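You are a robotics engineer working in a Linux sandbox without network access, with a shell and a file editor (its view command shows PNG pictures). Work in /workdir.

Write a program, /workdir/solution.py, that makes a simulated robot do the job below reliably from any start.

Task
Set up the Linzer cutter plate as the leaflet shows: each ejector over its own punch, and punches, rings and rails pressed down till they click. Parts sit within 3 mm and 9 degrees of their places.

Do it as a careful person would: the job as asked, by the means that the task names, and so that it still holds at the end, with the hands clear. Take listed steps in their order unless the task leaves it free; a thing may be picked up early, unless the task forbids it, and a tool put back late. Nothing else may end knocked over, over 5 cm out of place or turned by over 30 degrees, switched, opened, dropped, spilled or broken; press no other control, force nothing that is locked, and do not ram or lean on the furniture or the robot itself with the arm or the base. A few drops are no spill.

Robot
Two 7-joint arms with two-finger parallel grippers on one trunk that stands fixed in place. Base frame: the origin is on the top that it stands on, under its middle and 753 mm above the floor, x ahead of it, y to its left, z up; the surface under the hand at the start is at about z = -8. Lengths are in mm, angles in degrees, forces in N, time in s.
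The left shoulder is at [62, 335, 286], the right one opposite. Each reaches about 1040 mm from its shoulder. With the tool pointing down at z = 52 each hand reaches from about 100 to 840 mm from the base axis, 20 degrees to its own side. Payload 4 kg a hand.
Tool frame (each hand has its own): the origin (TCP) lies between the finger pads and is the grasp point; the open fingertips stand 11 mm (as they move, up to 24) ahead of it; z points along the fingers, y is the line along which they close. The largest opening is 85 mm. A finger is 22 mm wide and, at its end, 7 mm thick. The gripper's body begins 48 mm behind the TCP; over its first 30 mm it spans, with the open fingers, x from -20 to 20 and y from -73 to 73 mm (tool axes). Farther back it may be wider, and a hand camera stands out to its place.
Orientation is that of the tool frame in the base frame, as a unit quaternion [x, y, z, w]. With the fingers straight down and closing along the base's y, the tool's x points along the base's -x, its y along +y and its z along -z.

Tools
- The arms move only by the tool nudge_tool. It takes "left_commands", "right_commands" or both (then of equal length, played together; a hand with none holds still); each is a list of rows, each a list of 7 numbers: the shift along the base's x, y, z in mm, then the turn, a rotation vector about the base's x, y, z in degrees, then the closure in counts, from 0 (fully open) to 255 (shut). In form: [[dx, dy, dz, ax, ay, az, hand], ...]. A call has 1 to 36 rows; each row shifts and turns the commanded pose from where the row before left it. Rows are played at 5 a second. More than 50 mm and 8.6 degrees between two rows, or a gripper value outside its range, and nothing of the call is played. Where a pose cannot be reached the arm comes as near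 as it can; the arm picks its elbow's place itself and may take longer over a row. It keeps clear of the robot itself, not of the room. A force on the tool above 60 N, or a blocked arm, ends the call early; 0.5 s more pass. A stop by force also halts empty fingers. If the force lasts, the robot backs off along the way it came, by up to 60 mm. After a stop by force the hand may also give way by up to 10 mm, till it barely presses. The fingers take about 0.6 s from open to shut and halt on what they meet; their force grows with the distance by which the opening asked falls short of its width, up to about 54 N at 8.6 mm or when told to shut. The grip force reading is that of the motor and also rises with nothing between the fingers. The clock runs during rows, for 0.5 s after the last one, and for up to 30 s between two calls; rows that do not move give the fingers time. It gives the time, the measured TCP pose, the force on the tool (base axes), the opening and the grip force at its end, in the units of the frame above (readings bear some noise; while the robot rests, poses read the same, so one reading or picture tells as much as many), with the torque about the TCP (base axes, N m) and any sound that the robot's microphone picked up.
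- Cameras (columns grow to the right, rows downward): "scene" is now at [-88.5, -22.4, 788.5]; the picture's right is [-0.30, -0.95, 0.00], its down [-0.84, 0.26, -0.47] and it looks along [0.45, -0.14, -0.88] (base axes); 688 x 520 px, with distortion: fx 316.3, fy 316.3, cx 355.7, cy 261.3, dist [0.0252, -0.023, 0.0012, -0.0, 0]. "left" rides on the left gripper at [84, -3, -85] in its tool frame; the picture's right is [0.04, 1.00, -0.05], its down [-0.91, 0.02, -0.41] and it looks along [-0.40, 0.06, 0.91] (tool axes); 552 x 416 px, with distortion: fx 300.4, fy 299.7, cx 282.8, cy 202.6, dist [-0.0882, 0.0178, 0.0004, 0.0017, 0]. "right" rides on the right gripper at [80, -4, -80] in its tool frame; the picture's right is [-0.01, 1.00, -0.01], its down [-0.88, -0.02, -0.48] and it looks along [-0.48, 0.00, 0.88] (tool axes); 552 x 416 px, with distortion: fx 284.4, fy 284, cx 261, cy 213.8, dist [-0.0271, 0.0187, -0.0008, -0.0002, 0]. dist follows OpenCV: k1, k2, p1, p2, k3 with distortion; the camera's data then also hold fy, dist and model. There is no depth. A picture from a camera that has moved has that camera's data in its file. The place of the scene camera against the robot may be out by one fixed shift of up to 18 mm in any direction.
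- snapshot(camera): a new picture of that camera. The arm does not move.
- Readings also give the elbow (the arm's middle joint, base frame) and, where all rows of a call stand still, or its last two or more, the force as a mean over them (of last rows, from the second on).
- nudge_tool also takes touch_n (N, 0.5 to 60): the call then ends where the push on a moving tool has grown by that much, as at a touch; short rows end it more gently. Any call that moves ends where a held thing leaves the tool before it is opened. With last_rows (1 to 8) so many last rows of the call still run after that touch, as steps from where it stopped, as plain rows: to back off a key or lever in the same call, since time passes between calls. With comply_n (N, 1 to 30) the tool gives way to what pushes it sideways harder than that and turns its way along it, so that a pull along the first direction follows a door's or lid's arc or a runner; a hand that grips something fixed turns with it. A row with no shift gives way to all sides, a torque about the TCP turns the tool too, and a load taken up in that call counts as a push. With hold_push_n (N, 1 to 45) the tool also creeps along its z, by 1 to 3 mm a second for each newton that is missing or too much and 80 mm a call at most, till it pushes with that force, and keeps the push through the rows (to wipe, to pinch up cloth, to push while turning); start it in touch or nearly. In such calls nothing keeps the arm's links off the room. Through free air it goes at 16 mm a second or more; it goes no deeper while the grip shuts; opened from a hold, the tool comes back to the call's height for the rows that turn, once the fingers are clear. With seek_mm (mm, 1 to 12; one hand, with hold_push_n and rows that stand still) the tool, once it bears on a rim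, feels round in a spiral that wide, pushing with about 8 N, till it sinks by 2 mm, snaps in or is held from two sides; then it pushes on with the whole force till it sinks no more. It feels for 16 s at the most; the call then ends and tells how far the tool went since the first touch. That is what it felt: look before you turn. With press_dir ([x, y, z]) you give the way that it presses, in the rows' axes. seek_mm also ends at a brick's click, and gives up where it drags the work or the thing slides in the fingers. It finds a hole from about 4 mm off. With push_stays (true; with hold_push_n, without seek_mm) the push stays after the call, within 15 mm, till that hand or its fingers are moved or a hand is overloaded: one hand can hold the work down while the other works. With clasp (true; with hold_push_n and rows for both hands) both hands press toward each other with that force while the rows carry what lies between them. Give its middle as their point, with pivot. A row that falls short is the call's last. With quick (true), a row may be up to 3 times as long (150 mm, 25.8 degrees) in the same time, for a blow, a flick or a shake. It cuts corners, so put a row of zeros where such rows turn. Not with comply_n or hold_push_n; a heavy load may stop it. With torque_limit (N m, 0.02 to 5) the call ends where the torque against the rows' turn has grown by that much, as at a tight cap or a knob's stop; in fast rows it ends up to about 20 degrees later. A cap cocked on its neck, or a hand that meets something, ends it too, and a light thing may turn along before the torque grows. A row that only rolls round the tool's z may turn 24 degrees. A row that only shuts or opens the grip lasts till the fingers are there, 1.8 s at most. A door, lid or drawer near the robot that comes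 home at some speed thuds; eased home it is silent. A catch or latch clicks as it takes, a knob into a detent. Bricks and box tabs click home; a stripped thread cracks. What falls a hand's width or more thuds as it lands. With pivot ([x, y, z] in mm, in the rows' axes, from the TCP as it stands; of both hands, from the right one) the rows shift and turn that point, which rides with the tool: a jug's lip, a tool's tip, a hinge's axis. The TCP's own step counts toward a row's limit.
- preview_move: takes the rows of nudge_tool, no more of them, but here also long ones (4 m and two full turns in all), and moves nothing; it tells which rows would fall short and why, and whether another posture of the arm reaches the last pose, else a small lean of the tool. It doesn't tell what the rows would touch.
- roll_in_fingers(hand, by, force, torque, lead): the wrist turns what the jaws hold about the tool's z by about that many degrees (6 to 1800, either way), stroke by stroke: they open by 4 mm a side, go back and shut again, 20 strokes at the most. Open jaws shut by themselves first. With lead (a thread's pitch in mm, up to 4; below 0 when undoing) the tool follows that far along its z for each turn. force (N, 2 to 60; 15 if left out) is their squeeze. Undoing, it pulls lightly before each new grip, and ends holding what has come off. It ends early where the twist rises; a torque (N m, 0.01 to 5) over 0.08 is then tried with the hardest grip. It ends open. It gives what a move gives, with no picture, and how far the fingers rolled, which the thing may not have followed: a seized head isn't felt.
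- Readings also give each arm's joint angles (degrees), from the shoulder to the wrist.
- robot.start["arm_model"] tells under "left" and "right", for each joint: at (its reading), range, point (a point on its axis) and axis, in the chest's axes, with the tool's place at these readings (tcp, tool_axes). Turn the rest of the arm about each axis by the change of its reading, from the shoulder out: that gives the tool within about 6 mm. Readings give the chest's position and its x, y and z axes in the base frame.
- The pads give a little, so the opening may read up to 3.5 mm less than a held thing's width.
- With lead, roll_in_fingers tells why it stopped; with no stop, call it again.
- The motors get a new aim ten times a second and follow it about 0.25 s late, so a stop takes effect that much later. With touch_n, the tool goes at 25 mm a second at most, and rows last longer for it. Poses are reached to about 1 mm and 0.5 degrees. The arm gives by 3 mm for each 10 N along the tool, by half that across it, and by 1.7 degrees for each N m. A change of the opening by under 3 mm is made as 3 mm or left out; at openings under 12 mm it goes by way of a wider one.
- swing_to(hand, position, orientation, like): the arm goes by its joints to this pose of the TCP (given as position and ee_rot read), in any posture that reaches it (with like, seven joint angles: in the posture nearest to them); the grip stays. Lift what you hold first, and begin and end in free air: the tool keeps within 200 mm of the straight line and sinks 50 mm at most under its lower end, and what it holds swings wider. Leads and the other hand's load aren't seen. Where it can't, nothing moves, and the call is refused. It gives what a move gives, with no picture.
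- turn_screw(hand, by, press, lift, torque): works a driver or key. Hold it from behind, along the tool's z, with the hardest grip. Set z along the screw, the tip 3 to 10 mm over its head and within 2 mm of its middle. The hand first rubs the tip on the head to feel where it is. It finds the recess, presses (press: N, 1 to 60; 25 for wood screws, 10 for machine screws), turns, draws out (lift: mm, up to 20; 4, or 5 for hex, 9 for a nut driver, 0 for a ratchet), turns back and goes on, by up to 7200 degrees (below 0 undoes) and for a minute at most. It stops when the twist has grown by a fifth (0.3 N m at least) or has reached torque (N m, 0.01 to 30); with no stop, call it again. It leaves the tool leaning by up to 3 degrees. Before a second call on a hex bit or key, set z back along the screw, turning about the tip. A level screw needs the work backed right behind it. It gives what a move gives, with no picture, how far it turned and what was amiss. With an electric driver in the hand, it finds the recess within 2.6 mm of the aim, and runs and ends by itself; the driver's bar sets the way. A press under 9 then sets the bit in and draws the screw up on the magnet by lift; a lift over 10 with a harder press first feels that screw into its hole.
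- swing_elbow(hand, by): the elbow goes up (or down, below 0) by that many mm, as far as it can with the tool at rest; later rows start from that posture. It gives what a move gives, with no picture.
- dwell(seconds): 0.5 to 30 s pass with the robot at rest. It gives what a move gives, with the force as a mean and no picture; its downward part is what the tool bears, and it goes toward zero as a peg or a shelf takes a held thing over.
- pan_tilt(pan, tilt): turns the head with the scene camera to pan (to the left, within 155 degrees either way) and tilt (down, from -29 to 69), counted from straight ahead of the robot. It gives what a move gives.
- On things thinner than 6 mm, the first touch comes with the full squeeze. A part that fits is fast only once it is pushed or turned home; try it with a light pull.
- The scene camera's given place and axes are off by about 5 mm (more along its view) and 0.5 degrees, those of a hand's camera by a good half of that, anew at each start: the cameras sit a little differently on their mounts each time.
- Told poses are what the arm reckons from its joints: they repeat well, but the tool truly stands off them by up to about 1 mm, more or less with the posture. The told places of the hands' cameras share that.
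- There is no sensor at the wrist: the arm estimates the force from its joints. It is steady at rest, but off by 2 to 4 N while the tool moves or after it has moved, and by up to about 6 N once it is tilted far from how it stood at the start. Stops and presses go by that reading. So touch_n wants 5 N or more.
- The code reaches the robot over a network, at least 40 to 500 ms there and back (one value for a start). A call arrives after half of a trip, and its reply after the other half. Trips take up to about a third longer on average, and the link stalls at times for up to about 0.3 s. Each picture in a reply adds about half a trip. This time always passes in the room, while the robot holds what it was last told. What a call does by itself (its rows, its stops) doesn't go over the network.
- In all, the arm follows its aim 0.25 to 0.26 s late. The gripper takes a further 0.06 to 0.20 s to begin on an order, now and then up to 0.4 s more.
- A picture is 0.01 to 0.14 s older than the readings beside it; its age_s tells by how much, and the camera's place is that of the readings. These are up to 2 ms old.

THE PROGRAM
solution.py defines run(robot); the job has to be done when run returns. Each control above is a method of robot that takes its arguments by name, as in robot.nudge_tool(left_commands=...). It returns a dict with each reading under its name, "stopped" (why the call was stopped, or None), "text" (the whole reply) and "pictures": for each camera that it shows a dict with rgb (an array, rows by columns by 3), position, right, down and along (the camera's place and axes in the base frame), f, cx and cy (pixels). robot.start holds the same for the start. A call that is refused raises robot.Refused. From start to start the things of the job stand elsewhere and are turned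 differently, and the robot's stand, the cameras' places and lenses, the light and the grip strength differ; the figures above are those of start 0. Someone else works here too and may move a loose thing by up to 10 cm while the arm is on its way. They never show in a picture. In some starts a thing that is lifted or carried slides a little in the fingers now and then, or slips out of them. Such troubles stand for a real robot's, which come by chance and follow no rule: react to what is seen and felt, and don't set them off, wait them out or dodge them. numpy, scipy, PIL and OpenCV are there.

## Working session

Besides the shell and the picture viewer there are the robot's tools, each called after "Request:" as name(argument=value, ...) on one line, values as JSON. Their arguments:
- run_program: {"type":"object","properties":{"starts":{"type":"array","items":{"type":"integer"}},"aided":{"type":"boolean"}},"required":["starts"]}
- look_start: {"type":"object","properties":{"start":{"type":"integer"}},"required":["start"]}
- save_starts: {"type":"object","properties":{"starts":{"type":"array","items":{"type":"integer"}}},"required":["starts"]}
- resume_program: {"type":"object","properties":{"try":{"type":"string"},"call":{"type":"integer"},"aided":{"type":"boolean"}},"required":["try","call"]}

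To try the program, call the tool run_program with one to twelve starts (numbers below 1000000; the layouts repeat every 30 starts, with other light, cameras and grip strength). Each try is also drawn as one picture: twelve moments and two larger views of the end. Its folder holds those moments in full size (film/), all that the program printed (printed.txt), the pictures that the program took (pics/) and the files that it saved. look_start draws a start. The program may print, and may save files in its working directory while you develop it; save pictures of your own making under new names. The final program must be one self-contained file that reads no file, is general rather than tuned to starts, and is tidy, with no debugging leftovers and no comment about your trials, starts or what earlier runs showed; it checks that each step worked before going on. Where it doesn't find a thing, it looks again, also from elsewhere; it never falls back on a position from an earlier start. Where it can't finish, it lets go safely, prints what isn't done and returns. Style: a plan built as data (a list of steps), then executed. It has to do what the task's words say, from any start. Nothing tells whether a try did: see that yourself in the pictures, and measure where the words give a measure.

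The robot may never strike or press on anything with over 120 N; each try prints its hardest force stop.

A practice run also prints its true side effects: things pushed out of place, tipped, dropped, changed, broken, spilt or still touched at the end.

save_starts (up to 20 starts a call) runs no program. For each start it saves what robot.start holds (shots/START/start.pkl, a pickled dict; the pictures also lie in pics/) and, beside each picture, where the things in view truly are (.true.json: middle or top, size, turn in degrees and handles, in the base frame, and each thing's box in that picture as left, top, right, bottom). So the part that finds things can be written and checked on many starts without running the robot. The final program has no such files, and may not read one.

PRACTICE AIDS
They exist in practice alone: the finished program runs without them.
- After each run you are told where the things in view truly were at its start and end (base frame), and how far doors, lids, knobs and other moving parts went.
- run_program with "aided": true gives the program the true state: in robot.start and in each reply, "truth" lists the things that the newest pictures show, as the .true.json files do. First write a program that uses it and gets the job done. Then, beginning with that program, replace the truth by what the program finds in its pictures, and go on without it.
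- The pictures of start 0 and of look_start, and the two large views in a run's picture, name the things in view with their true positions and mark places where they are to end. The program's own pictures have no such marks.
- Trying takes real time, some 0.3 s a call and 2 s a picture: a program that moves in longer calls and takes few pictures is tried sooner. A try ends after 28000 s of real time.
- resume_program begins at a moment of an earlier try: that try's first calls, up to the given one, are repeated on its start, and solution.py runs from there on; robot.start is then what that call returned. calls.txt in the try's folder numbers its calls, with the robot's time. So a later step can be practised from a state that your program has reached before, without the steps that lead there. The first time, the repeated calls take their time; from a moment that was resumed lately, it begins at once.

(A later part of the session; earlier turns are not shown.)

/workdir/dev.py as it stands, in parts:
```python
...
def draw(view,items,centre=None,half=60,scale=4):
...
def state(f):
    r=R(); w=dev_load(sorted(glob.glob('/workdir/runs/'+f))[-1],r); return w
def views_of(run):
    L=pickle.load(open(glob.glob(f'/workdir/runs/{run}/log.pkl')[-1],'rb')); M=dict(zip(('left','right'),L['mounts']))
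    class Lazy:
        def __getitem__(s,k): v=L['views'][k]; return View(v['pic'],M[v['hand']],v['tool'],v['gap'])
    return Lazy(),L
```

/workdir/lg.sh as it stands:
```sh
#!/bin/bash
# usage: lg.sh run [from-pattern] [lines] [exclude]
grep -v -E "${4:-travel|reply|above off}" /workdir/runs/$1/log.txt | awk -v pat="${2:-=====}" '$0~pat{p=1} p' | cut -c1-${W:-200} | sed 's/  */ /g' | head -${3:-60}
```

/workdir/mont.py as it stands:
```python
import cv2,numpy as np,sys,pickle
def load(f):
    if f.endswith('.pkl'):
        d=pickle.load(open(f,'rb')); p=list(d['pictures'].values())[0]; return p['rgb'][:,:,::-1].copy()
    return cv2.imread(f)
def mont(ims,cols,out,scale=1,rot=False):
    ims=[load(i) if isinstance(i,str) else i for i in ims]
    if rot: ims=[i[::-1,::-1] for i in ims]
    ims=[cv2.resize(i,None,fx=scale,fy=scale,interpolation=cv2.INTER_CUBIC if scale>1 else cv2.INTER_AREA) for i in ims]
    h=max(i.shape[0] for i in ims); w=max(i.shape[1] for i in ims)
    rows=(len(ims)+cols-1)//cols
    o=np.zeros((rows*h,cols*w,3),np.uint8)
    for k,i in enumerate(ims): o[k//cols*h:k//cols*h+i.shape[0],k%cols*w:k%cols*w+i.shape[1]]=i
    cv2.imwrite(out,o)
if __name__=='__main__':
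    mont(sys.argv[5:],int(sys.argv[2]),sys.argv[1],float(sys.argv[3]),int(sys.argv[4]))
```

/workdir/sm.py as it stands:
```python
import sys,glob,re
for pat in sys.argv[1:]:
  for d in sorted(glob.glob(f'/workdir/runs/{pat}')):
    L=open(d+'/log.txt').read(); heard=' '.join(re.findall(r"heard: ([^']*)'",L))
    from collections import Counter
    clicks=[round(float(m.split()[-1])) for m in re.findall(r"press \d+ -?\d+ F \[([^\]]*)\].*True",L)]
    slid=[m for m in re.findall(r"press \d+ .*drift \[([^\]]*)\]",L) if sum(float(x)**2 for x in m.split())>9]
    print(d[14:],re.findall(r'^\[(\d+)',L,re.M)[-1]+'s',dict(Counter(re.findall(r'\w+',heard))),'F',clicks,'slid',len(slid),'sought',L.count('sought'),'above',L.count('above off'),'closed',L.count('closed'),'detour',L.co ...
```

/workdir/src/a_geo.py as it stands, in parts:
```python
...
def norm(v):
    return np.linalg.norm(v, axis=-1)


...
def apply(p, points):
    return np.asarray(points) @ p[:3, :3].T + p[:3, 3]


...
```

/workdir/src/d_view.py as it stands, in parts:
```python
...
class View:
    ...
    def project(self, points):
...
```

Request:
run_program(starts=[90,91,95,101,103,106,108,111])

```text
start 90: the program ran to its end; ended at 450 s after 233 calls; force stops 0; side effects: none; picture: runs/020_start90/film.png
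truly, at the start (base frame, mm): star ejector middle [200.0, -138.0, 0.0], turned 53.0 degrees; heart ejector middle [202.0, 33.0, 8.0], turned 33.0 degrees; diamond ejector middle [364.0, 132.0, 12.0], turned 151.0 degrees; star punch middle [331.0, 233.0, 6.0], turned -58.0 degrees; fluted ring middle [275.0, -456.0, 19.0], turned 43.0 degrees; heart punch middle [272.0, 79.0, 16.0], turned -39.0 degrees; fluted ring middle [352.0, -557.0, 19.0], turned -83.0 degrees; diamond punch middle [437.0, 234.0, 3.0], turned -105.0 degrees; fluted ring middle [237.0, -294.0, 6.0], turned -140.0 degrees; roller rail middle [411.0, -496.0, 14.0], turned -63.0 degrees; roller rail middle [227.0, -556.0, 1.0], turned 109.0 degrees; punch board middle [333.0, 81.0, -1.0], turned -91.0 degrees; cutter plate middle [356.0, -192.0, 6.0], turned -87.0 degrees; cutter plate leaflet middle [598.0, -178.0, 125.0], turned -87.0 degrees; ring board middle [366.0, -495.0, -1.0], turned -78.0 degrees; green towel middle [333.0, -778.0, 18.0], its own corners [[367.0, -735.0, -4.0], [231.0, -826.0, 20.0], [350.0, -719.0, -6.0], [478.0, -746.0, -3.0]], 16% lying open
truly, at the end (base frame, mm): star ejector middle [200.0, -138.0, 0.0], turned 53.0 degrees; heart ejector middle [202.0, 33.0, 8.0], turned 33.0 degrees; diamond ejector middle [364.0, 132.0, 12.0], turned 151.0 degrees; star punch middle [352.0, -120.0, 20.0], turned -158.0 degrees; fluted ring middle [275.0, -456.0, 19.0], turned 43.0 degrees; heart punch middle [272.0, 79.0, 16.0], turned -39.0 degrees; fluted ring middle [353.0, -557.0, 19.0], turned -83.0 degrees; diamond punch middle [437.0, 234.0, 3.0], turned -105.0 degrees; fluted ring middle [237.0, -294.0, 6.0], turned -140.0 degrees; roller rail middle [411.0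, -496.0, 14.0], turned -63.0 degrees; roller rail middle [228.0, -556.0, 1.0], turned 107.0 degrees; green towel middle [333.0, -778.0, 18.0], its own corners [[367.0, -735.0, -4.0], [231.0, -826.0, 20.0], [350.0, -719.0, -6.0], [478.0, -746.0, -3.0]], 16% lying open; ring board middle [366.0, -495.0, -1.0], turned -78.0 degrees; punch board middle [333.0, 81.0, -1.0], turned -91.0 degrees
Trying again: neither hand can get at the heart punch.
Trying again: neither hand can get at the heart punch.
Trying again: the fingers did not close on the heart punch.
Trying again: neither hand can get at the heart punch.
Trying again: neither hand can get at the heart punch.
Trying again: neither hand can get at the heart punch.
Trying again: the fingers did not close on the heart punch.
Trying again: the fingers did not close on the heart punch.
Trying again: the fingers did not close on the heart punch.
Trying again: neither hand can get at the heart punch.
Trying again: neither hand can get at the heart punch.
Trying again: neither hand can get at the heart punch.
Trying again: neither hand can get at the heart punch.
Trying again: what seemed the heart punch is the diamond punch.
NOT DONE heart punch
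done 1

start 91: the program ran to its end; ended at 1325 s after 771 calls; force stops 0; side effects: none; picture: runs/020_start91/film.png
truly, at the start (base frame, mm): star ejector middle [386.0, 337.0, 20.0], turned 65.0 degrees; heart ejector middle [240.0, 388.0, 20.0], turned -94.0 degrees; diamond ejector middle [411.0, 280.0, 20.0], turned 77.0 degrees; star punch middle [254.0, 280.0, 27.0], turned -130.0 degrees; fluted ring middle [315.0, -217.0, 27.0], turned -133.0 degrees; heart punch middle [465.0, 191.0, 24.0], turned -92.0 degrees; fluted ring middle [202.0, -234.0, 22.0], turned 20.0 degrees; diamond punch middle [230.0, 200.0, 23.0], turned 171.0 degrees; fluted ring middle [182.0, -133.0, 14.0], turned 29.0 degrees; roller rail middle [415.0, -274.0, 21.0], turned -104.0 degrees; roller rail middle [277.0, -352.0, 21.0], turned 74.0 degrees; cutter plate leaflet middle [600.0, -20.0, 136.0], turned -90.0 degrees; ring board middle [354.0, -293.0, 6.0], turned -90.0 degrees; cutter plate middle [357.0, -18.0, 14.0], turned -90.0 degrees; punch board middle [359.0, 257.0, 6.0], turned -90.0 degrees
truly, at the end (base frame, mm): star ejector middle [358.0, 57.0, 27.0], turned -18.0 degrees; heart ejector middle [357.0, -18.0, 27.0], turned -92.0 degrees; diamond ejector middle [356.0, -93.0, 27.0], turned 89.0 degrees; star punch middle [357.0, 56.0, 29.0], turned -162.0 degrees; fluted ring middle [357.0, 56.0, 29.0], turned 179.0 degrees; heart punch middle [356.0, -18.0, 29.0], turned -91.0 degrees; fluted ring middle [356.0, -18.0, 29.0], turned 60.0 degrees; diamond punch middle [356.0, -93.0, 29.0], turned 88.0 degrees; fluted ring middle [356.0, -93.0, 29.0], turned -1.0 degrees; roller rail middle [298.0, -18.0, 29.0], turned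 89.0 degrees; roller rail middle [415.0, -19.0, 29.0], turned -91.0 degrees; green towel middle [297.0, -601.0, 26.0], its own corners [[333.0, -561.0, 4.0], [192.0, -643.0, 27.0], [317.0, -544.0, 2.0], [443.0, -579.0, 5.0]], 16% lying open; punch board middle [329.0, 251.0, 6.0], turned -93.0 degrees
Trying again: the star punch has moved.
Trying again: something lies where the heart punch was to go.
Trying again: the diamond punch is not where it was.
Trying again: the star ejector is not where it was.
Trying again: the heart ejector is not where it was.
Trying again: the diamond ejector is not where it was.
Trying again: the ring does not click there.
done 11

start 95: the program ran to its end; ended at 1005 s after 666 calls; force stops 0; side effects: none; picture: runs/020_start95/film.png
truly, at the start (base frame, mm): star ejector middle [447.0, -64.0, 0.0], turned 62.0 degrees; heart ejector middle [194.0, 447.0, 0.0], turned 161.0 degrees; diamond ejector middle [392.0, 318.0, 12.0], turned 171.0 degrees; star punch middle [449.0, 295.0, 19.0], turned -172.0 degrees; fluted ring middle [317.0, -148.0, 19.0], turned 109.0 degrees; heart punch middle [486.0, 460.0, 0.0], turned -23.0 degrees; fluted ring middle [220.0, -283.0, 19.0], turned -1.0 degrees; diamond punch middle [391.0, 468.0, 7.0], turned 45.0 degrees; fluted ring middle [175.0, -189.0, 7.0], turned -177.0 degrees; roller rail middle [350.0, -216.0, 19.0], turned -104.0 degrees; roller rail middle [495.0, -222.0, 11.0], turned 4.0 degrees; cutter plate leaflet middle [596.0, 50.0, 121.0], turned -93.0 degrees; cutter plate middle [343.0, 51.0, 7.0], turned -91.0 degrees; punch board middle [343.0, 331.0, -2.0], turned -99.0 degrees; green towel middle [281.0, -532.0, 19.0], its own corners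 [[317.0, -491.0, -4.0], [176.0, -573.0, 20.0], [301.0, -474.0, -6.0], [427.0, -510.0, -2.0]], 16% lying open; ring board middle [342.0, -225.0, -2.0], turned -90.0 degrees
truly, at the end (base frame, mm): star ejector middle [347.0, 124.0, 19.0], turned 54.0 degrees; heart ejector middle [346.0, 50.0, 19.0], turned -90.0 degrees; diamond ejector middle [344.0, -24.0, 19.0], turned 89.0 degrees; star punch middle [346.0, 124.0, 21.0], turned 54.0 degrees; fluted ring middle [347.0, 124.0, 21.0], turned 59.0 degrees; heart punch middle [345.0, 50.0, 21.0], turned -91.0 degrees; fluted ring middle [345.0, 50.0, 21.0], turned -1.0 degrees; diamond punch middle [344.0, -24.0, 21.0], turned -92.0 degrees; fluted ring middle [344.0, -24.0, 21.0], turned -151.0 degrees; roller rail middle [287.0, 51.0, 21.0], turned -91.0 degrees; roller rail middle [403.0, 49.0, 21.0], turned -91.0 degrees; green towel middle [281.0, -532.0, 19.0], its own corners [[317.0, -491.0, -4.0], [176.0, -573.0, 20.0], [301.0, -474.0, -6.0], [427.0, -510.0, -2.0]], 16% lying open; punch board middle [343.0, 331.0, -2.0], turned -99.0 degrees
Trying again: the diamond ejector is not where it was.
Trying again: the ring does not click there.
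done 11

start 101: the program ran to its end; ended at 1160 s after 706 calls; force stops 1, the hardest at 60 N; side effects: none; picture: runs/020_start101/film.png
truly, at the start (base frame, mm): star ejector middle [242.0, 254.0, 13.0], turned -47.0 degrees; heart ejector middle [202.0, 373.0, 13.0], turned 5.0 degrees; diamond ejector middle [274.0, 359.0, 13.0], turned 42.0 degrees; star punch middle [161.0, 241.0, 8.0], turned -82.0 degrees; fluted ring middle [245.0, -185.0, 19.0], turned 129.0 degrees; fluted ring middle [197.0, -337.0, 8.0], turned -91.0 degrees; diamond punch middle [187.0, 172.0, 4.0], turned 94.0 degrees; fluted ring middle [322.0, -372.0, 16.0], turned -145.0 degrees; roller rail middle [328.0, -215.0, 14.0], turned 78.0 degrees; roller rail middle [438.0, -78.0, 13.0], turned -92.0 degrees; cutter plate leaflet middle [567.0, 72.0, 133.0], turned -86.0 degrees; cutter plate middle [324.0, 54.0, 7.0], turned -86.0 degrees; ring board middle [343.0, -229.0, 0.0], turned -81.0 degrees; punch board middle [304.0, 329.0, 0.0], turned -86.0 degrees; green towel middle [312.0, -532.0, 20.0], its own corners [[344.0, -489.0, -2.0], [211.0, -582.0, 21.0], [327.0, -473.0, -4.0], [456.0, -498.0, -1.0]], 16% lying open
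truly, at the end (base frame, mm): star ejector middle [318.0, 124.0, 19.0], turned -15.0 degrees; heart ejector middle [322.0, 55.0, 19.0], turned -88.0 degrees; diamond ejector middle [325.0, -15.0, 19.0], turned 93.0 degrees; star punch middle [318.0, 125.0, 21.0], turned -86.0 degrees; fluted ring middle [317.0, 125.0, 21.0], turned 153.0 degrees; heart punch middle [321.0, 55.0, 21.0], turned -87.0 degrees; fluted ring middle [321.0, 55.0, 21.0], turned -177.0 degrees; diamond punch middle [325.0, -15.0, 21.0], turned -88.0 degrees; fluted ring middle [325.0, -15.0, 21.0], turned -147.0 degrees; roller rail middle [267.0, 52.0, 21.0], turned -87.0 degrees; roller rail middle [376.0, 58.0, 21.0], turned 93.0 degrees; green towel middle [312.0, -532.0, 20.0], its own corners [[344.0, -489.0, -2.0], [211.0, -582.0, 21.0], [327.0, -473.0, -4.0], [456.0, -498.0, -1.0]], 16% lying open; punch board middle [304.0, 329.0, 0.0], turned -86.0 degrees
Trying again: the star ejector has moved.
Trying again: the ring does not click there.
done 11

start 103: the program ran to its end; ended at 1096 s after 778 calls; force stops 0; side effects: none; picture: runs/020_start103/film.png
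truly, at the start (base frame, mm): star ejector middle [236.0, 119.0, 4.0], turned -83.0 degrees; heart ejector middle [411.0, 490.0, 16.0], turned 178.0 degrees; diamond ejector middle [344.0, 335.0, 16.0], turned -34.0 degrees; star punch middle [357.0, 247.0, 23.0], turned 74.0 degrees; fluted ring middle [253.0, -195.0, 23.0], turned -153.0 degrees; heart punch middle [433.0, 339.0, 20.0], turned -29.0 degrees; fluted ring middle [459.0, -25.0, 11.0], turned -97.0 degrees; diamond punch middle [201.0, 444.0, 19.0], turned -159.0 degrees; fluted ring middle [220.0, -306.0, 23.0], turned 7.0 degrees; roller rail middle [326.0, -246.0, 23.0], turned 86.0 degrees; roller rail middle [427.0, -250.0, 23.0], turned 87.0 degrees; cutter plate leaflet middle [605.0, 97.0, 122.0], turned -90.0 degrees; ring board middle [338.0, -247.0, 2.0], turned -87.0 degrees; cutter plate middle [348.0, 85.0, 11.0], turned -89.0 degrees; green towel middle [303.0, -500.0, 23.0], its own corners [[338.0, -458.0, 0.0], [199.0, -544.0, 24.0], [322.0, -441.0, -2.0], [449.0, -474.0, 1.0]], 16% lying open; punch board middle [331.0, 368.0, 2.0], turned -85.0 degrees
truly, at the end (base frame, mm): star ejector middle [348.0, 159.0, 23.0], turned -88.0 degrees; heart ejector middle [349.0, 84.0, 23.0], turned -88.0 degrees; diamond ejector middle [351.0, 10.0, 23.0], turned -87.0 degrees; star punch middle [347.0, 160.0, 25.0], turned -16.0 degrees; fluted ring middle [347.0, 159.0, 25.0], turned -179.0 degrees; heart punch middle [349.0, 85.0, 25.0], turned -88.0 degrees; fluted ring middle [349.0, 85.0, 25.0], turned 91.0 degrees; diamond punch middle [351.0, 10.0, 25.0], turned -90.0 degrees; fluted ring middle [351.0, 10.0, 25.0], turned 31.0 degrees; roller rail middle [290.0, 84.0, 25.0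], turned 91.0 degrees; roller rail middle [407.0, 86.0, 25.0], turned 91.0 degrees; green towel middle [303.0, -500.0, 23.0], its own corners [[338.0, -458.0, 0.0], [199.0, -544.0, 24.0], [322.0, -441.0, -2.0], [449.0, -474.0, 1.0]], 16% lying open; punch board middle [331.0, 368.0, 2.0], turned -85.0 degrees
Trying again: the star punch is nowhere to be seen.
Trying again: the star punch is nowhere to be seen.
Trying again: the star punch is nowhere to be seen.
Trying again: the heart punch is not where it was.
Trying again: the heart punch has moved.
Trying again: the heart punch has moved.
Trying again: the ring does not click there.
done 11

start 106: the program ran to its end; ended at 996 s after 674 calls; force stops 0; side effects: none; picture: runs/020_start106/film.png
truly, at the start (base frame, mm): star ejector middle [355.0, 363.0, 13.0], turned 96.0 degrees; heart ejector middle [449.0, 497.0, 0.0], turned 121.0 degrees; diamond ejector middle [276.0, 252.0, 13.0], turned -138.0 degrees; star punch middle [262.0, 345.0, 20.0], turned -42.0 degrees; fluted ring middle [286.0, -180.0, 20.0], turned -174.0 degrees; heart punch middle [354.0, 291.0, 17.0], turned -62.0 degrees; fluted ring middle [206.0, -21.0, 8.0], turned -57.0 degrees; diamond punch middle [315.0, 497.0, 3.0], turned -163.0 degrees; fluted ring middle [173.0, -384.0, 8.0], turned 21.0 degrees; roller rail middle [335.0, -257.0, 14.0], turned -95.0 degrees; roller rail middle [459.0, -328.0, 11.0], turned 60.0 degrees; cutter plate leaflet middle [604.0, 80.0, 129.0], turned -93.0 degrees; cutter plate middle [353.0, 60.0, 7.0], turned -91.0 degrees; ring board middle [326.0, -266.0, -2.0], turned -112.0 degrees; punch board middle [359.0, 335.0, -2.0], turned -91.0 degrees; green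 towel middle [287.0, -523.0, 18.0], its own corners [[323.0, -483.0, -4.0], [181.0, -563.0, 20.0], [307.0, -465.0, -6.0], [433.0, -502.0, -3.0]], 16% lying open
truly, at the end (base frame, mm): star ejector middle [355.0, 138.0, 20.0], turned -20.0 degrees; heart ejector middle [354.0, 60.0, 20.0], turned -91.0 degrees; diamond ejector middle [353.0, -18.0, 20.0], turned -91.0 degrees; star punch middle [356.0, 138.0, 22.0], turned -92.0 degrees; fluted ring middle [353.0, 60.0, 22.0], turned 119.0 degrees; heart punch middle [353.0, 60.0, 22.0], turned -92.0 degrees; fluted ring middle [355.0, 138.0, 22.0], turned -61.0 degrees; diamond punch middle [352.0, -18.0, 22.0], turned -90.0 degrees; fluted ring middle [352.0, -18.0, 22.0], turned -61.0 degrees; roller rail middle [415.0, 58.0, 22.0], turned 89.0 degrees; roller rail middle [292.0, 61.0, 22.0], turned -91.0 degrees; green towel middle [287.0, -523.0, 18.0], its own corners [[323.0, -483.0, -4.0], [181.0, -563.0, 20.0], [307.0, -465.0, -6.0], [433.0, -502.0, -3.0]], 16% lying open; punch board middle [359.0, 335.0, -2.0], turned -91.0 degrees
Trying again: the heart punch does not stand in its seat.
Trying again: the diamond punch is not where it was.
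done 11

start 108: the program ran to its end; ended at 1085 s after 629 calls; force stops 0; side effects: none; picture: runs/020_start108/film.png
truly, at the start (base frame, mm): star ejector middle [426.0, 188.0, 10.0], turned 81.0 degrees; heart ejector middle [327.0, 46.0, 13.0], turned 98.0 degrees; diamond ejector middle [301.0, -44.0, 13.0], turned -40.0 degrees; star punch middle [218.0, 76.0, 20.0], turned 10.0 degrees; fluted ring middle [307.0, -467.0, 20.0], turned 174.0 degrees; heart punch middle [133.0, -50.0, 5.0], turned -148.0 degrees; fluted ring middle [315.0, -703.0, 8.0], turned 168.0 degrees; diamond punch middle [352.0, 144.0, 16.0], turned 83.0 degrees; fluted ring middle [253.0, -454.0, 20.0], turned -77.0 degrees; roller rail middle [407.0, -519.0, 20.0], turned -118.0 degrees; roller rail middle [508.0, -590.0, 15.0], turned -109.0 degrees; ring board middle [381.0, -520.0, 0.0], turned -85.0 degrees; cutter plate leaflet middle [598.0, -195.0, 132.0], turned -85.0 degrees; green towel middle [353.0, -833.0, 20.0], its own corners [[385.0, -789.0, -3.0], [252.0, -884.0, 21.0], [367.0, -773.0, -5.0], [497.0, -797.0, -1.0]], 16% lying open; punch board middle [312.0, 36.0, 0.0], turned -83.0 degrees; cutter plate middle [358.0, -246.0, 8.0], turned -85.0 degrees
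truly, at the end (base frame, mm): star ejector middle [352.0, -172.0, 20.0], turned -13.0 degrees; heart ejector middle [358.0, -246.0, 20.0], turned -86.0 degrees; diamond ejector middle [365.0, -321.0, 20.0], turned -85.0 degrees; star punch middle [352.0, -172.0, 22.0], turned -13.0 degrees; fluted ring middle [351.0, -173.0, 22.0], turned 125.0 degrees; heart punch middle [357.0, -247.0, 22.0], turned -86.0 degrees; fluted ring middle [358.0, -247.0, 22.0], turned 96.0 degrees; diamond punch middle [364.0, -321.0, 22.0], turned -86.0 degrees; fluted ring middle [364.0, -321.0, 22.0], turned -145.0 degrees; roller rail middle [300.0, -252.0, 22.0], turned -85.0 degrees; roller rail middle [416.0, -242.0, 22.0], turned 95.0 degrees; green towel middle [353.0, -833.0, 20.0], its own corners [[385.0, -789.0, -3.0], [252.0, -884.0, 21.0], [367.0, -773.0, -5.0], [497.0, -797.0, -1.0]], 16% lying open; ring board middle [381.0, -520.0, 0.0], turned -85.0 degrees; punch board middle [312.0, 36.0, 0.0], turned -83.0 degrees
Trying again: the heart punch slipped out.
Trying again: the ring does not click there.
done 11

start 111: the program ran to its end; ended at 1701 s after 1057 calls; force stops 0; side effects: none; picture: runs/020_start111/film.png
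truly, at the start (base frame, mm): star ejector middle [327.0, 320.0, 10.0], turned -63.0 degrees; heart ejector middle [420.0, 262.0, 10.0], turned 89.0 degrees; diamond ejector middle [321.0, 177.0, 10.0], turned -123.0 degrees; star punch middle [190.0, 363.0, 1.0], turned -2.0 degrees; fluted ring middle [234.0, -332.0, 17.0], turned 153.0 degrees; heart punch middle [232.0, 307.0, 14.0], turned -82.0 degrees; fluted ring middle [215.0, -396.0, 17.0], turned -106.0 degrees; diamond punch middle [435.0, -25.0, 1.0], turned 77.0 degrees; fluted ring middle [380.0, -341.0, 17.0], turned -15.0 degrees; roller rail middle [322.0, -404.0, 11.0], turned -71.0 degrees; roller rail middle [339.0, -540.0, 6.0], turned 1.0 degrees; cutter plate leaflet middle [564.0, -110.0, 130.0], turned -88.0 degrees; ring board middle [328.0, -391.0, -3.0], turned -88.0 degrees; green towel middle [281.0, -702.0, 17.0], its own corners [[316.0, -660.0, -5.0], [178.0, -747.0, 19.0], [299.0, -643.0, -7.0], [427.0, -674.0, -4.0]], 16% lying open; cutter plate middle [321.0, -116.0, 5.0], turned -88.0 degrees; punch board middle [291.0, 200.0, -3.0], turned -88.0 degrees
truly, at the end (base frame, mm): star ejector middle [320.0, -44.0, 17.0], turned -84.0 degrees; heart ejector middle [324.0, -115.0, 17.0], turned -86.0 degrees; diamond ejector middle [327.0, -187.0, 17.0], turned -87.0 degrees; star punch middle [320.0, -43.0, 19.0], turned -14.0 degrees; fluted ring middle [319.0, -44.0, 19.0], turned 153.0 degrees; heart punch middle [323.0, -115.0, 19.0], turned -86.0 degrees; fluted ring middle [323.0, -115.0, 19.0], turned -179.0 degrees; diamond punch middle [327.0, -187.0, 19.0], turned 94.0 degrees; fluted ring middle [327.0, -187.0, 19.0], turned -117.0 degrees; roller rail middle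 [379.0, -113.0, 19.0], turned -87.0 degrees; roller rail middle [339.0, -540.0, 6.0], turned 1.0 degrees; green towel middle [281.0, -702.0, 17.0], its own corners [[316.0, -660.0, -5.0], [178.0, -747.0, 19.0], [299.0, -643.0, -7.0], [427.0, -674.0, -4.0]], 16% lying open; punch board middle [291.0, 200.0, -3.0], turned -88.0 degrees; ring board middle [328.0, -391.0, -3.0], turned -88.0 degrees
Trying again: the heart punch is not where it was.
Trying again: the heart punch slipped out.
Trying again: the star ejector slipped out.
Trying again: the heart ejector slipped out.
Trying again: the ring does not click there.
Trying again: the ring does not click there.
Trying again: the rail is not where it was.
Trying again: neither hand can get at the rail.
Trying again: neither hand can get at the rail.
Trying again: neither hand can get at the rail.
Trying again: neither hand can get at the rail.
Trying again: neither hand can get at the rail.
Trying again: neither hand can get at the rail.
Trying again: neither hand can get at the rail.
Trying again: neither hand can get at the rail.
Trying again: neither hand can get at the rail.
Trying again: neither hand can get at the rail.
Trying again: neither hand can get at the rail.
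Trying again: neither hand can get at the rail.
Trying again: neither hand can get at the rail.
NOT DONE rail
done 10
```

```bash
cd /workdir && python3 sm.py '020*'; grep -E "assign" runs/020_start90/log.txt | cut -c1-120 | sed 's/  */ /g'; ./lg.sh 020_start90 "===== heart punch" 16 | cut -c1-200
```

```text
020_start101 1507s {'snap': 8} F [34, 40, 41, 18, 22, 21, 34, 22] slid 3 sought 1 above 12 closed 16 detour 0 joints 13 refused 0 limit 1 blocked 0
020_start103 1451s {'snap': 8} F [12, 10, 22, 23, 21, 6, 8] slid 0 sought 0 above 12 closed 14 detour 1 joints 7 refused 0 limit 0 blocked 1
020_start106 1401s {'snap': 9, 'pop': 1} F [20, 12, 35, 19, 18, 11] slid 1 sought 1 above 12 closed 16 detour 0 joints 5 refused 0 limit 0 blocked 0
020_start108 1493s {'snap': 8} F [10, 20, 18, 22, 20, 24] slid 2 sought 2 above 12 closed 16 detour 0 joints 6 refused 0 limit 0 blocked 0
020_start111 2221s {'snap': 7} F [21, 9, 18, 29, 21, 18] slid 0 sought 2 above 12 closed 25 detour 1 joints 13 refused 0 limit 0 blocked 1
020_start90 726s {'snap': 1} F [40] slid 0 sought 0 above 1 closed 5 detour 0 joints 5 refused 0 limit 0 blocked 0
020_start91 1683s {'snap': 8} F [8, 11, 20, 30, 39, 12, 12] slid 1 sought 1 above 12 closed 17 detour 3 joints 14 refused 0 limit 0 blocked 3
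020_start95 1349s {'snap': 8} F [19, 22, 29, 30, 42, 29, 21, 6] slid 0 sought 1 above 12 closed 17 detour 0 joints 2 refused 0 limit 0 blocked 0
[237 v14] assign rail [ 410. -496. 13.] 0.79 3.2 []
[265 v14] assign rail [ 227. -556. 1.] 0.81 3.0 [(0.69, 2.1)]
[308 v14] assign star ejector [ 201. -138. 0.] 0.82 3.0 []
[310 v14] assign diamond ejector [364. 132. 11.] 0.87 2.7 []
[311 v14] assign heart ejector [203. 33. 9.] 0.82 2.5 [(0.56, 0.7)]
[323 v14] assign ring [ 237. -294. 6.] 0.74 2.5 []
[324 v14] assign ring [ 275. -456. 19.] 0.75 2.3 []
[325 v14] assign ring [ 353. -557. 19.] 0.77 2.2 [(0.38, 0.1)]
[351 v14] assign diamond punch [437. 234. 3.] 0.76 1.7 []
[353 v14] assign star punch [329. 233. 7.] 0.67 1.3 []
[354 v14] assign heart punch [ 260. -603. 11.] 0.73 1.3 [(0.57, 1.1)]
[433 v20] ===== heart punch in its pocket call 91
[454 v22] inspect heart punch right {'heart punch': (0.7, 1.22), 'diamond punch': (0.67, 1.14)} moved [-4.82 7.93 -4.65] [0.73, 0.66]
[454 v22] ends heart punch 91 [None, None]
[455 v22] TROUBLE neither hand can get at the heart punch
[466 v24] inspect heart punch right {'heart punch': (0.65, 1.1), 'diamond punch': (0.61, 1.0)} moved [-1.75 8.3 -0.32] [0.62, 0.66]
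[466 v24] ends heart punch 91 [None, None]
[466 v24] TROUBLE neither hand can get at the heart punch
[481 v26] inspect heart punch right {'heart punch': (0.69, 1.24), 'diamond punch': (0.57, 0.85)} moved [-0.45 2.14 11.33] [0.64, 0.77]
[481 v26] ends heart punch 89 [None, None]
[484 v26] grip heart punch tilt 89 lay right cost 21.2 w 22.2 open 36.2 z [ 0. -0.01 -1. ] x [ 0.2 -0.98 0.01] goal [ 157. -606. 7.]
[491 v27] standoff 0.56 88 [-0.23 -0.4 -2.19] [ 252.92 -584.65 15.09]
[497 v27] closed heart punch 0.0 expected 22.2 F [-1.2 0.2 1.4] 76.6
[497 v27] TROUBLE the fingers did not close on the heart punch
[503 v27] grip heart punch tilt 89 lay right cost 22.0 w 28.2 open 42.2 z [ 0. -0.01 -1. ] x [-0.98 -0.2 -0. ] goal [ 157. -607. 7.]
[516 v29] inspect heart punch right {'heart punch': (0.63, 1.06), 'diamond punch': (0.6, 0.96)} moved [ -1.86 11.85 -12.06] [0.67, 0.56]
[516 v29] ends heart punch 90 [None, None]
```

```bash
cd /workdir && cat src/d_view.py | sed -n 1,112p; grep -E "assign.*punch|TROUBLE|inspect.*punch|standoff" runs/020_start103/log.txt | head -24 | cut -c1-170 | sed 's/  */ /g'
```

```text
# --------------------------------------------------------------------------- pictures

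def lookup(image, pixels):
    pixels = np.asarray(pixels, np.float32)
    table = pixels.reshape(len(pixels), -1, 2)
    values = [cv2.remap(image, table[i:i + 30000], None, cv2.INTER_LINEAR) for i in range(0, len(table), 30000)]
    return np.concatenate(values).reshape(pixels.shape[:-1] + image.shape[2:])


class View:
    """One picture with its camera. `mount` is the shared correction of that camera's told pose."""

    def __init__(self, picture, mount, tool=None, gap=85.0):
        self.rgb = np.asarray(picture["rgb"])
        axes = np.array([picture["right"], picture["down"], picture["along"]]).T
        self.told = pose(picture["position"], Rotation.from_matrix(axes).as_matrix())
        self.mount, self.tool, self.gap = mount, tool, gap
        self.focal = np.array([picture["f"], picture.get("fy", picture["f"])])
        self.centre = np.array([picture["cx"], picture["cy"]])
        self.distortion = picture.get("dist", np.zeros(5))
        self.size = np.array(self.rgb.shape[1::-1])
        logs = np.log(self.rgb.astype(np.float32) + 25)
        self.colour = logs @ np.float32([[0.3, 0.6, 0.1], [0.9, -0.9, 0], [0.4, 0.4, -0.8]]).T
        sharp = cv2.GaussianBlur(self.colour, (0, 0), 0.6) - cv2.GaussianBlur(self.colour, (0, 0), 4)
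        self.slope = [cv2.Scharr(sharp, -1, 1, 0) / 32, cv2.Scharr(sharp, -1, 0, 1) / 32]
        self.grain = max(0.003, float(np.median(norm(np.dstack(self.slope)))))
        self.free = self.unmasked().free
        if tool is not None:
            for box in finger_boxes(gap):
                self.blank(apply(tool, grid(*box.T)), 3)

    @property
    def pose(self):
        return self.told @ self.mount

    @property
    def eye(self):
        return self.pose[:3, 3]

    def project(self, points):
        camera = self.pose
        local = (points - camera[:3, 3]) @ camera[:3, :3]
        depth = np.maximum(local[..., 2], 1.0)
        x, y = local[..., 0] / depth, local[..., 1] / depth
        k1, k2, p1, p2, k3 = self.distortion
        r = np.minimum(x * x + y * y, 2.2)
        gain = 1 + r * (k1 + r * (k2 + r * k3)) + 2 * np.clip(p1 * y + p2 * x, -0.02, 0.02)
        return np.stack([x * gain + p2 * r, y * gain + p1 * r], axis=-1) * self.focal + self.centre

    def blank(self, points, margin):
        """Rules out the part of the picture that these points' hull covers."""
        ahead = points[(points - self.eye) @ self.pose[:3, 2] > 10]
        if len(ahead):
            hull = cv2.convexHull(self.project(ahead).round().astype(np.int32))
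            cv2.fillConvexPoly(self.free, hull, 0)
            cv2.polylines(self.free, [hull], True, 0, 2 * margin + 1)

    def unmasked(self):
        view = copy(self)
        view.free = np.pad(np.ones(self.size[::-1] - 6, np.uint8), 3)
        return view

    def without(self, things, flats=()):
        """This picture with the things ruled out, and of the flat ones just their edges."""
        view = copy(self)
        view.free = self.free.copy()
        for thing in things:
            if thing not in flats:
                view.blank(apply(thing.pose, thing.shape.points), 2)
        for flat in flats:
            _, pixels, normals, lengths = self.edges(flat.shape, flat.pose)
            half = normals[:, ::-1] * [0.5, -0.5] * lengths[:, None]
            cv2.polylines(view.free, list(np.stack([pixels - half, pixels + half], 1).round().astype(np.int32)), False, 0, 6)
        return view

    def busyness(self, points):
        """How much the picture round each point shows edges of all directions, unlike wood grain."""
        gx, gy = self.slope
        weight = self.free / ((gx * gx + gy * gy).sum(2) + (6 * self.grain) ** 2)
        a, b, c = (cv2.GaussianBlur((p * q).sum(2) * weight, (0, 0), 2700 / self.eye[2])
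                   for p, q in ((gx, gx), (gx, gy), (gy, gy)))
        return lookup((a + c) / 2 - np.hypot((a - c) / 2, b), self.project(points))

    def shows(self, pixels):
        column, row = np.moveaxis(np.clip(pixels.round(), 0, self.size - 1).astype(int), -1, 0)
        return self.free[row, column] > 0

    def covers(self, point, radius):
        """Whether anything within the radius of the point may show, and from near enough to tell."""
        distance = norm(point - self.eye)
        outside = abs(self.project(np.array(point)) - self.size / 2) - self.size / 2
        return distance < 400 + radius / 2 and outside.max() < radius * self.focal[0] / distance

    def edges(self, shape, at):
        """The shape's edge points that show in this picture: indices, pixels, normals, lengths in pixels."""
        index = shape.visible(apply(inverse(at), self.eye))
        pixels = self.project(apply(at, shape.points[index]))
        shown = self.shows(pixels)
        index, pixels = index[shown], pixels[shown]
        along = (self.project(apply(at, shape.points[index] + 0.1 * shape.along[index])) - pixels) * 10
        normals = unit(along[:, ::-1] * [1, -1])
        return index, pixels, normals, norm(along) * shape.length[index]

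    def contrast(self, pixels, normals, offsets):
        """How strongly the picture changes across each edge point, at offsets along its normal."""
        where = pixels[:, None] + normals[:, None] * offsets[:, None]
        gx, gy = (lookup(slope, where) for slope in self.slope)
        nx, ny = normals.astype(np.float32).T[..., None, None]
        across, along = ((gx * nx + gy * ny) ** 2).sum(-1), ((gy * nx - gx * ny) ** 2).sum(-1)
        return np.sqrt(np.maximum(across - 2 * along, 0)) / self.grain


[366 v14] assign diamond punch [200. 444. 19.] 0.74 1.8 []
[370 v14] assign heart punch [432. 340. 19.] 0.54 0.9 []
[372 v14] assign star punch [357. 247. 22.] 0.47 0.8 [(0.36, 0.1)]
[421 v24] assign star punch [358. 247. 23.] 0.48 0.7 [(0.39, 0.2)]
[421 v24] TROUBLE the star punch is nowhere to be seen
[455 v34] assign star punch [358. 247. 22.] 0.49 0.7 [(0.42, 0.3)]
[455 v34] TROUBLE the star punch is nowhere to be seen
[492 v44] assign star punch [358. 247. 23.] 0.49 0.7 [(0.4, 0.2)]
[492 v44] TROUBLE the star punch is nowhere to be seen
[529 v54] assign star punch [358. 247. 23.] 0.52 0.9 [(0.42, 0.3)]
[542 v56] inspect star punch left {'star punch': (0.52, 0.9), 'heart punch': (0.39, 0.19), 'diamond punch': (0.38, 0.14)} moved [-0.79 0.42 0.15] [0.45, 0.59]
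[545 v57] standoff 0.6 317 [ 0.24 0.1 -0.23] [357.83 247.08 22.67]
[595 v62] inspect heart punch left {'heart punch': (0.44, 0.44), 'diamond punch': (0.34, -0.03)} moved [10.06 -5.3 -2.29] [0.45, 0.43]
[595 v62] TROUBLE the heart punch is not where it was
[609 v65] assign heart punch [443. 333. 16.] 0.6 1.2 []
[628 v67] inspect heart punch left {'heart punch': (0.48, 0.65), 'diamond punch': (0.34, -0.03)} moved [0.27 0.31 0.28] [0.38, 0.58]
[639 v68] standoff 0.32 257 [-0.09 0.01 -0.05] [442.84 333.64 16.62]
[639 v68] TROUBLE the heart punch has moved
[651 v71] assign heart punch [442. 333. 16.] 0.61 1.2 []
[665 v73] inspect heart punch left {'heart punch': (0.46, 0.55), 'diamond punch': (0.35, -0.01)} moved [0.4 0.33 0.33] [0.54, 0.38]
[674 v74] standoff 0.32 256 [-0.02 0.09 0.14] [442.42 333.66 16.45]
[674 v74] TROUBLE the heart punch has moved
[686 v77] assign heart punch [442. 333. 16.] 0.6 1.2 []
[702 v79] inspect heart punch left {'heart punch': (0.48, 0.64), 'diamond punch': (0.35, 0.0)} moved [0.84 0.41 0.85] [0.57, 0.39]
```

```bash
cd /workdir && cat > x1.py <<'E'
exec(open('dev.py').read())
rows=[]
for run,c in [('020_start90',[260,-603,11]),('020_start90',[272,79,16]),('020_start103',[357,247,23]),('020_start103',[433,339,20])]:
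    V,L=views_of(run); ims=[]
    vs=sorted([V[k] for k in range(14)],key=lambda v:norm(v.project(np.array(c,float))-[276,150]))[:4]
    rows.append(np.hstack([draw(v,[],c,40,2) for v in vs]))
cv2.imwrite('v/a.png',np.vstack([np.hstack(rows[:2]),np.hstack(rows[2:])]))
E
python3 x1.py
```

```text
(no output)
```

View /workdir/v/a.png

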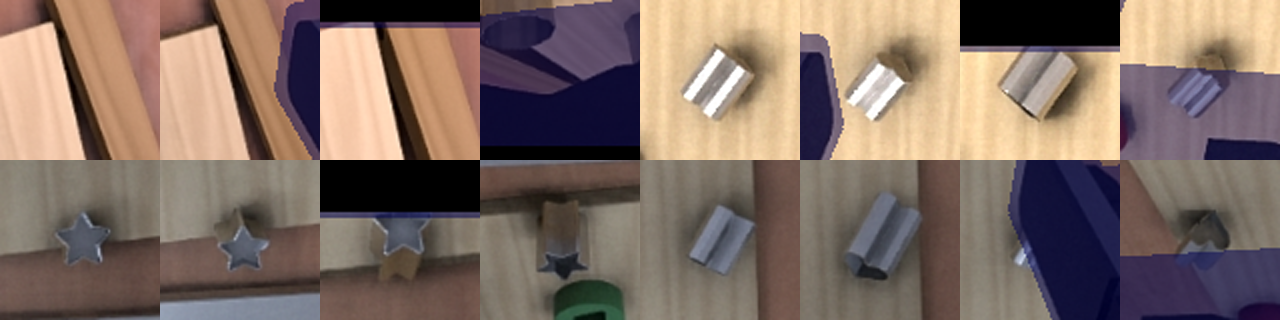

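```bash
cd /workdir && cat > x1.py <<'E'
exec(open('dev.py').read())
V,L=views_of('020_start103'); w=state('020_start103/state*')
ims=[];ims2=[]
for n in L['notes']:
    if n['n'] in (56,57,67,68) and 'punch' in n['name']:
      p=[p for p in w.parts if p.name==n['name']][0]
      for j in range(n['count']):
        v=V[n['n']-1-j]; c=apply(n['pose'],p.shape.middle); ims+= [draw(v,[(p.shape,n['pose'])],c,52,2)]; ims2+=[draw(v,[],c,52,2)]; print(n['n'],n['what'],round(v.grain,4),[round(float(np.median(abs(s[...,k]))),4) for s in v.slope[:1] for k in range(3)])
cv2.imwrite('v/a.png',np.vstack([np.hstack(ims),np.hstack(ims2)]))
for r in ('020_start90','020_start95','020_start101','019_start87'):
    V,L=views_of(r); v=V[15]; print(r,round(v.grain,4),[round(float(np.median(abs(s[...,k]))),4) for s in v.slope[:1] for k in range(3)])
E
python3 x1.py
```

```text
56 inspect 0.0111 [0.0054, 0.0021, 0.0019]
56 inspect 0.0127 [0.0058, 0.0022, 0.002]
57 standoff 0.0107 [0.0039, 0.0018, 0.0015]
67 inspect 0.0135 [0.0061, 0.0023, 0.0021]
67 inspect 0.0103 [0.005, 0.0021, 0.0018]
68 standoff 0.0098 [0.0046, 0.002, 0.0017]
020_start90 0.0124 [0.0053, 0.0029, 0.0027]
020_start95 0.0165 [0.0071, 0.0034, 0.0029]
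020_start101 0.0117 [0.0049, 0.0023, 0.0029]
019_start87 0.0063 [0.0022, 0.0011, 0.0012]
```

View /workdir/v/a.png

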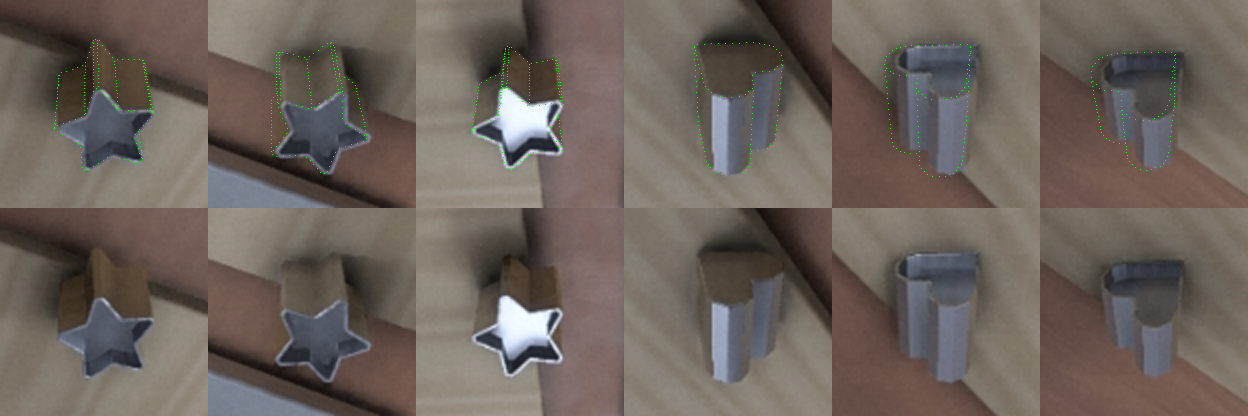

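```bash
cd /workdir && for r in 020_start103 020_start90 020_start106 020_start111 019_start87; do grep -h calib runs/$r/log.txt | sed 's/  */ /g'; echo; done; grep -E "inspect|standoff" runs/020_start103/log.txt | sed 's/  */ /g' | sed 's/{.*}//' | tail -22 | cut -c1-120
```

```text
[43 v7] calib right [349.25 85.55 -3.29] 1.0083 [2.79 4.36 1.43] [-0.2 -0.24 -0.3 ] 0.85
[43 v7] calib right [349.32 85.25 -4.63] 1.0079 [2.42 4.4 2.94] [-0.07 -0.19 -0.26] 0.84
[76 v14] calib left [346.3 85.73 -5.27] 1.0006 [ 0.92 -1.35 3.23] [-0.13 -0.35 0.19] 0.88
[77 v14] calib left [346.7 85.66 -4.29] 1.0011 [-1.24 -0.42 2.46] [-0.04 0.1 0.23] 0.86

[39 v7] calib right [ 355.34 -191.5 -8.29] 0.9741 [1.29 2.47 2.35] [0.13 0.29 0.02] 0.89
[39 v7] calib right [ 355.43 -191.55 -8.44] 0.9739 [1.75 2.44 2.63] [0.13 0.19 0.02] 0.89
[75 v14] calib left [ 355.36 -191.44 -6.14] 0.9699 [ 0.12 1.31 -5.23] [-0.18 0.08 0.16] 0.87
[75 v14] calib left [ 355.45 -191.3 -7.32] 0.9698 [-0.46 0.44 -4.11] [-0.25 0.22 0.22] 0.86

[42 v7] calib right [353.73 59.93 -7.24] 1.0572 [ 0.45 1.96 -5.26] [0.26 0.25 0.1 ] 0.85
[43 v7] calib right [353.91 59.65 -9.23] 1.0563 [ 0.88 1.08 -3.06] [0.24 0.15 0.07] 0.84
[73 v14] calib left [353.53 59.55 -7.3 ] 1.053 [ 0.26 -1.44 -6.58] [-0.12 0.17 -0.11] 0.89
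[73 v14] calib left [353.6 59.73 -8.23] 1.0523 [-0.16 -1.85 -5.49] [-0.12 0.25 -0.08] 0.88

[39 v7] calib right [ 321.37 -117.24 -10.58] 0.9689 [-1.73 -0.85 -2.89] [-0.21 -0.2 -0.25] 0.78
[39 v7] calib right [ 321.59 -117.33 -10.13] 0.9674 [-0.61 -0.11 -2.93] [-0.1 -0.43 -0.28] 0.78
[73 v14] calib left [ 320.91 -116.22 -8.34] 0.9629 [ 1.52 -3.59 1.44] [ 0.31 -0.33 -0.29] 0.87
[74 v14] calib left [ 321.12 -116.1 -9.05] 0.9624 [ 0.25 -4.04 2.24] [ 0.26 -0.06 -0.18] 0.87

[42 v7] calib right [ 359.25 -279.75 0.67] 0.9759 [-1.74 0.16 -3.22] [ 0.01 -0.11 -0.05] 0.84
[42 v7] calib right [ 359.22 -279.88 -0.61] 0.9751 [-1.85 -1.07 -1.83] [-0.13 -0.1 -0.08] 0.84
[76 v14] calib left [ 359.06 -279.37 -0.38] 0.9791 [-0.59 -0.76 1.36] [0.06 0.13 0.06] 0.86
[76 v14] calib left [ 359.2 -279.16 -1.81] 0.9779 [-1.23 -1.42 2.97] [0.06 0.28 0.13] 0.86

[835 v89] inspect diamond punch left  moved [ 2.03 -0.27 1.15] [0.56, 0.85]
[839 v90] standoff 0.78 258 [-0.12 0.16 0.03] [201.53 443.61 19.7 ]
[886 v93] inspect diamond punch right  moved [ 0.8 1.07 -2.27] [0.73, 0.78]
[890 v94] standoff 0.74 225 [ 0.28 -0.09 0.21] [171.03 26.9 10.69]
[935 v99] inspect star ejector right  moved [0.52 0.7 0.74] [0.78, 0.75]
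[940 v100] standoff 0.81 676 [0.09 0.08 0.03] [236.57 120.11 4.21]
[974 v104] inspect heart ejector left  moved [ 0.99 0.28 -0.11] [0.6, 0.8]
[978 v105] standoff 0.9 542 [-0.21 0.26 -0.06] [409.48 489.88 14.61]
[1013 v109] inspect diamond ejector left  moved [ 0.82 1.11 -0.92] [0.88, 0.46]
[1016 v110] standoff 0.77 527 [ 0.01 -0.3 0.06] [343.41 335.75 14.54]
[1051 v114] inspect ring left  moved [-0.7 -0.17 0.71] [0.49, 0.69]
[1054 v115] standoff 0.66 482 [ 0.16 -0.13 -0.14] [460.12 -25.28 10.82]
[1140 v119] inspect ring left  moved [0.14 0.71 1.01] [0.7, 0.63]
[1143 v120] standoff 0.8 269 [-0.14 -0.41 -0.41] [347. 160.32 24.63]
[1204 v124] inspect ring left  moved [-0.52 -0.22 1.79] [0.74, 0.5]
[1206 v125] standoff 0.72 508 [-0.24 0.47 0.06] [ 252.89 -194.29 22.7 ]
[1265 v129] inspect ring left  moved [1.42 1.01 5.44] [0.74, 0.6]
[1269 v130] standoff 0.68 510 [0.22 0.12 0.16] [ 219.46 -305.28 22. ]
[1336 v134] inspect rail right  moved [-0.17 0.04 0.17] [0.72, 0.61]
[1340 v135] standoff 0.67 824 [-0.07 0.01 0.05] [ 428.02 -250.31 22.53]
[1401 v140] inspect rail left  moved [-1.61 1.11 0.4 ] [0.68, 0.7]
[1405 v141] standoff 0.77 835 [ 0.06 0.02 -0.06] [ 324.98 -245.08 21.89]
```

```bash
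cd /workdir && ls runs/020_start90/pics | head -5; ls -d runs/*/ | tr '\n' ' '; cat src/b_shape.py | sed -n 30,91p; du -sh runs
```

```text
000_left.json
000_left.png
000_right.json
000_right.png
000_scene.json
runs/003_start4/ runs/004_start22/ runs/005_start1/ runs/005_start8/ runs/006_start2/ runs/006_start29/ runs/006_start5/ runs/006_start8/ runs/007_start11/ runs/007_start13/ runs/007_start18/ runs/007_start20/ runs/007_start29/ runs/007_start8/ runs/008_start1/ runs/009_start1/ runs/010_start1/ runs/011_start1/ runs/012_start1/ runs/013_start1/ runs/013_start3/ runs/014_start1/ runs/014_start8/ runs/015_start8/ runs/016_start1/ runs/016_start8/ runs/017_start1/ runs/018_start61/ runs/018_start68/ runs/019_start62/ runs/019_start82/ runs/019_start87/ runs/019_start89/ runs/020_start101/ runs/020_start103/ runs/020_start106/ runs/020_start108/ runs/020_start111/ runs/020_start90/ runs/020_start91/ runs/020_start95/ 

class Shape:
    """A body made of upright walls. A wall is (outline, low, high, is_hole, stands_on_floor)."""

    BOUNDS = np.vstack([np.c_[circle(1, 24), np.zeros(24)], Z, -Z])

    def __init__(self, walls, spacing=2.0):
        edges, sides, solids = [], [], []
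        for index, (outline, low, high, hole, floored) in enumerate(walls):
            normals = np.c_[side_normals(outline) * (-1 if hole else 1), np.zeros(len(outline))]
            for i, (a, b) in enumerate(zip(outline, np.roll(outline, -1, 0))):
                n, before, along = normals[i], normals[i - 1], unit(np.r_[b - a, 0])
                sides.append(np.r_[a, b - a, low, high])
                count = int(np.ceil(norm(b - a) / spacing))
                step = norm(b - a) / count
                for xy in a + np.outer(np.arange(count) + 0.5, b - a) / count:
                    edges.append([*xy, high, *along, *n, *Z, step, CONVEX, index])
                    edges.append([*xy, low, *along, *n, *(Z if floored else -Z), step,
                                  CONCAVE if floored else CONVEX, index])
                kind = SMOOTH if n @ before > 0.62 else CONCAVE if before @ along > 0 else CONVEX
                count = int(np.ceil((high - low) / spacing))
                step = (high - low) / count
                for z in low + step * (np.arange(count) + 0.5):
                    edges.append([*a, z, *Z, *n, *before, step, kind, index])
            if not hole:
                solids.append(np.array([[*p, z] for p in outline for z in (low, high)]))
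        edges = np.array(edges)
        self.points, self.along, self.face_a, self.face_b = np.split(edges[:, :12], 4, axis=1)
        self.length, self.kind, self.wall = edges[:, 12:].T
        self.sides = np.array(sides, np.float32)
        self.extents = np.array([(corners @ self.BOUNDS.T).max(0) for corners in solids])
        self.outline, _, self.height = walls[0][:3]
        self.corners = solids[0]
        self.middle = Z * self.height / 2
        self.radius = norm(self.corners - self.middle).max()

    def visible(self, eye):
        """Indices of the edge points that show from the eye, given in the body's own frame."""
        rays = eye - self.points
        a, b = (rays * self.face_a).sum(1) > 0, (rays * self.face_b).sum(1) > 0
        facing = np.where(self.kind == CONVEX, a | b, np.where(self.kind == CONCAVE, a & b, a ^ b))
        index = np.flatnonzero(facing & (self.length > 0))
        px, py, pz = self.points[index].astype(np.float32).T[..., None]
        rx, ry, rz = unit(rays[index]).astype(np.float32).T[..., None]
        ax, ay, ex, ey, low, high = self.sides.T
        cross = rx * ey - ry * ex + np.float32(1e-9)
        reach = ((ax - px) * ey - (ay - py) * ex) / cross
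        share = ((ax - px) * ry - (ay - py) * rx) / cross
        z = pz + reach * rz
        hidden = (reach > 0.2) & (share >= 0) & (share <= 1) & (z > low) & (z < high)
        return index[~hidden.any(1)]

    def distance(self, points):
        """How far the points (in the body's frame) lie outside it; holes count as filled."""
        reach = points @ self.BOUNDS.T
        distance = (reach - self.extents.max(0)).max(1)
        near = distance < 15
        distance[near] = (reach[near][:, None] - self.extents).max(2).min(1)
        return distance


2.9G	runs
```

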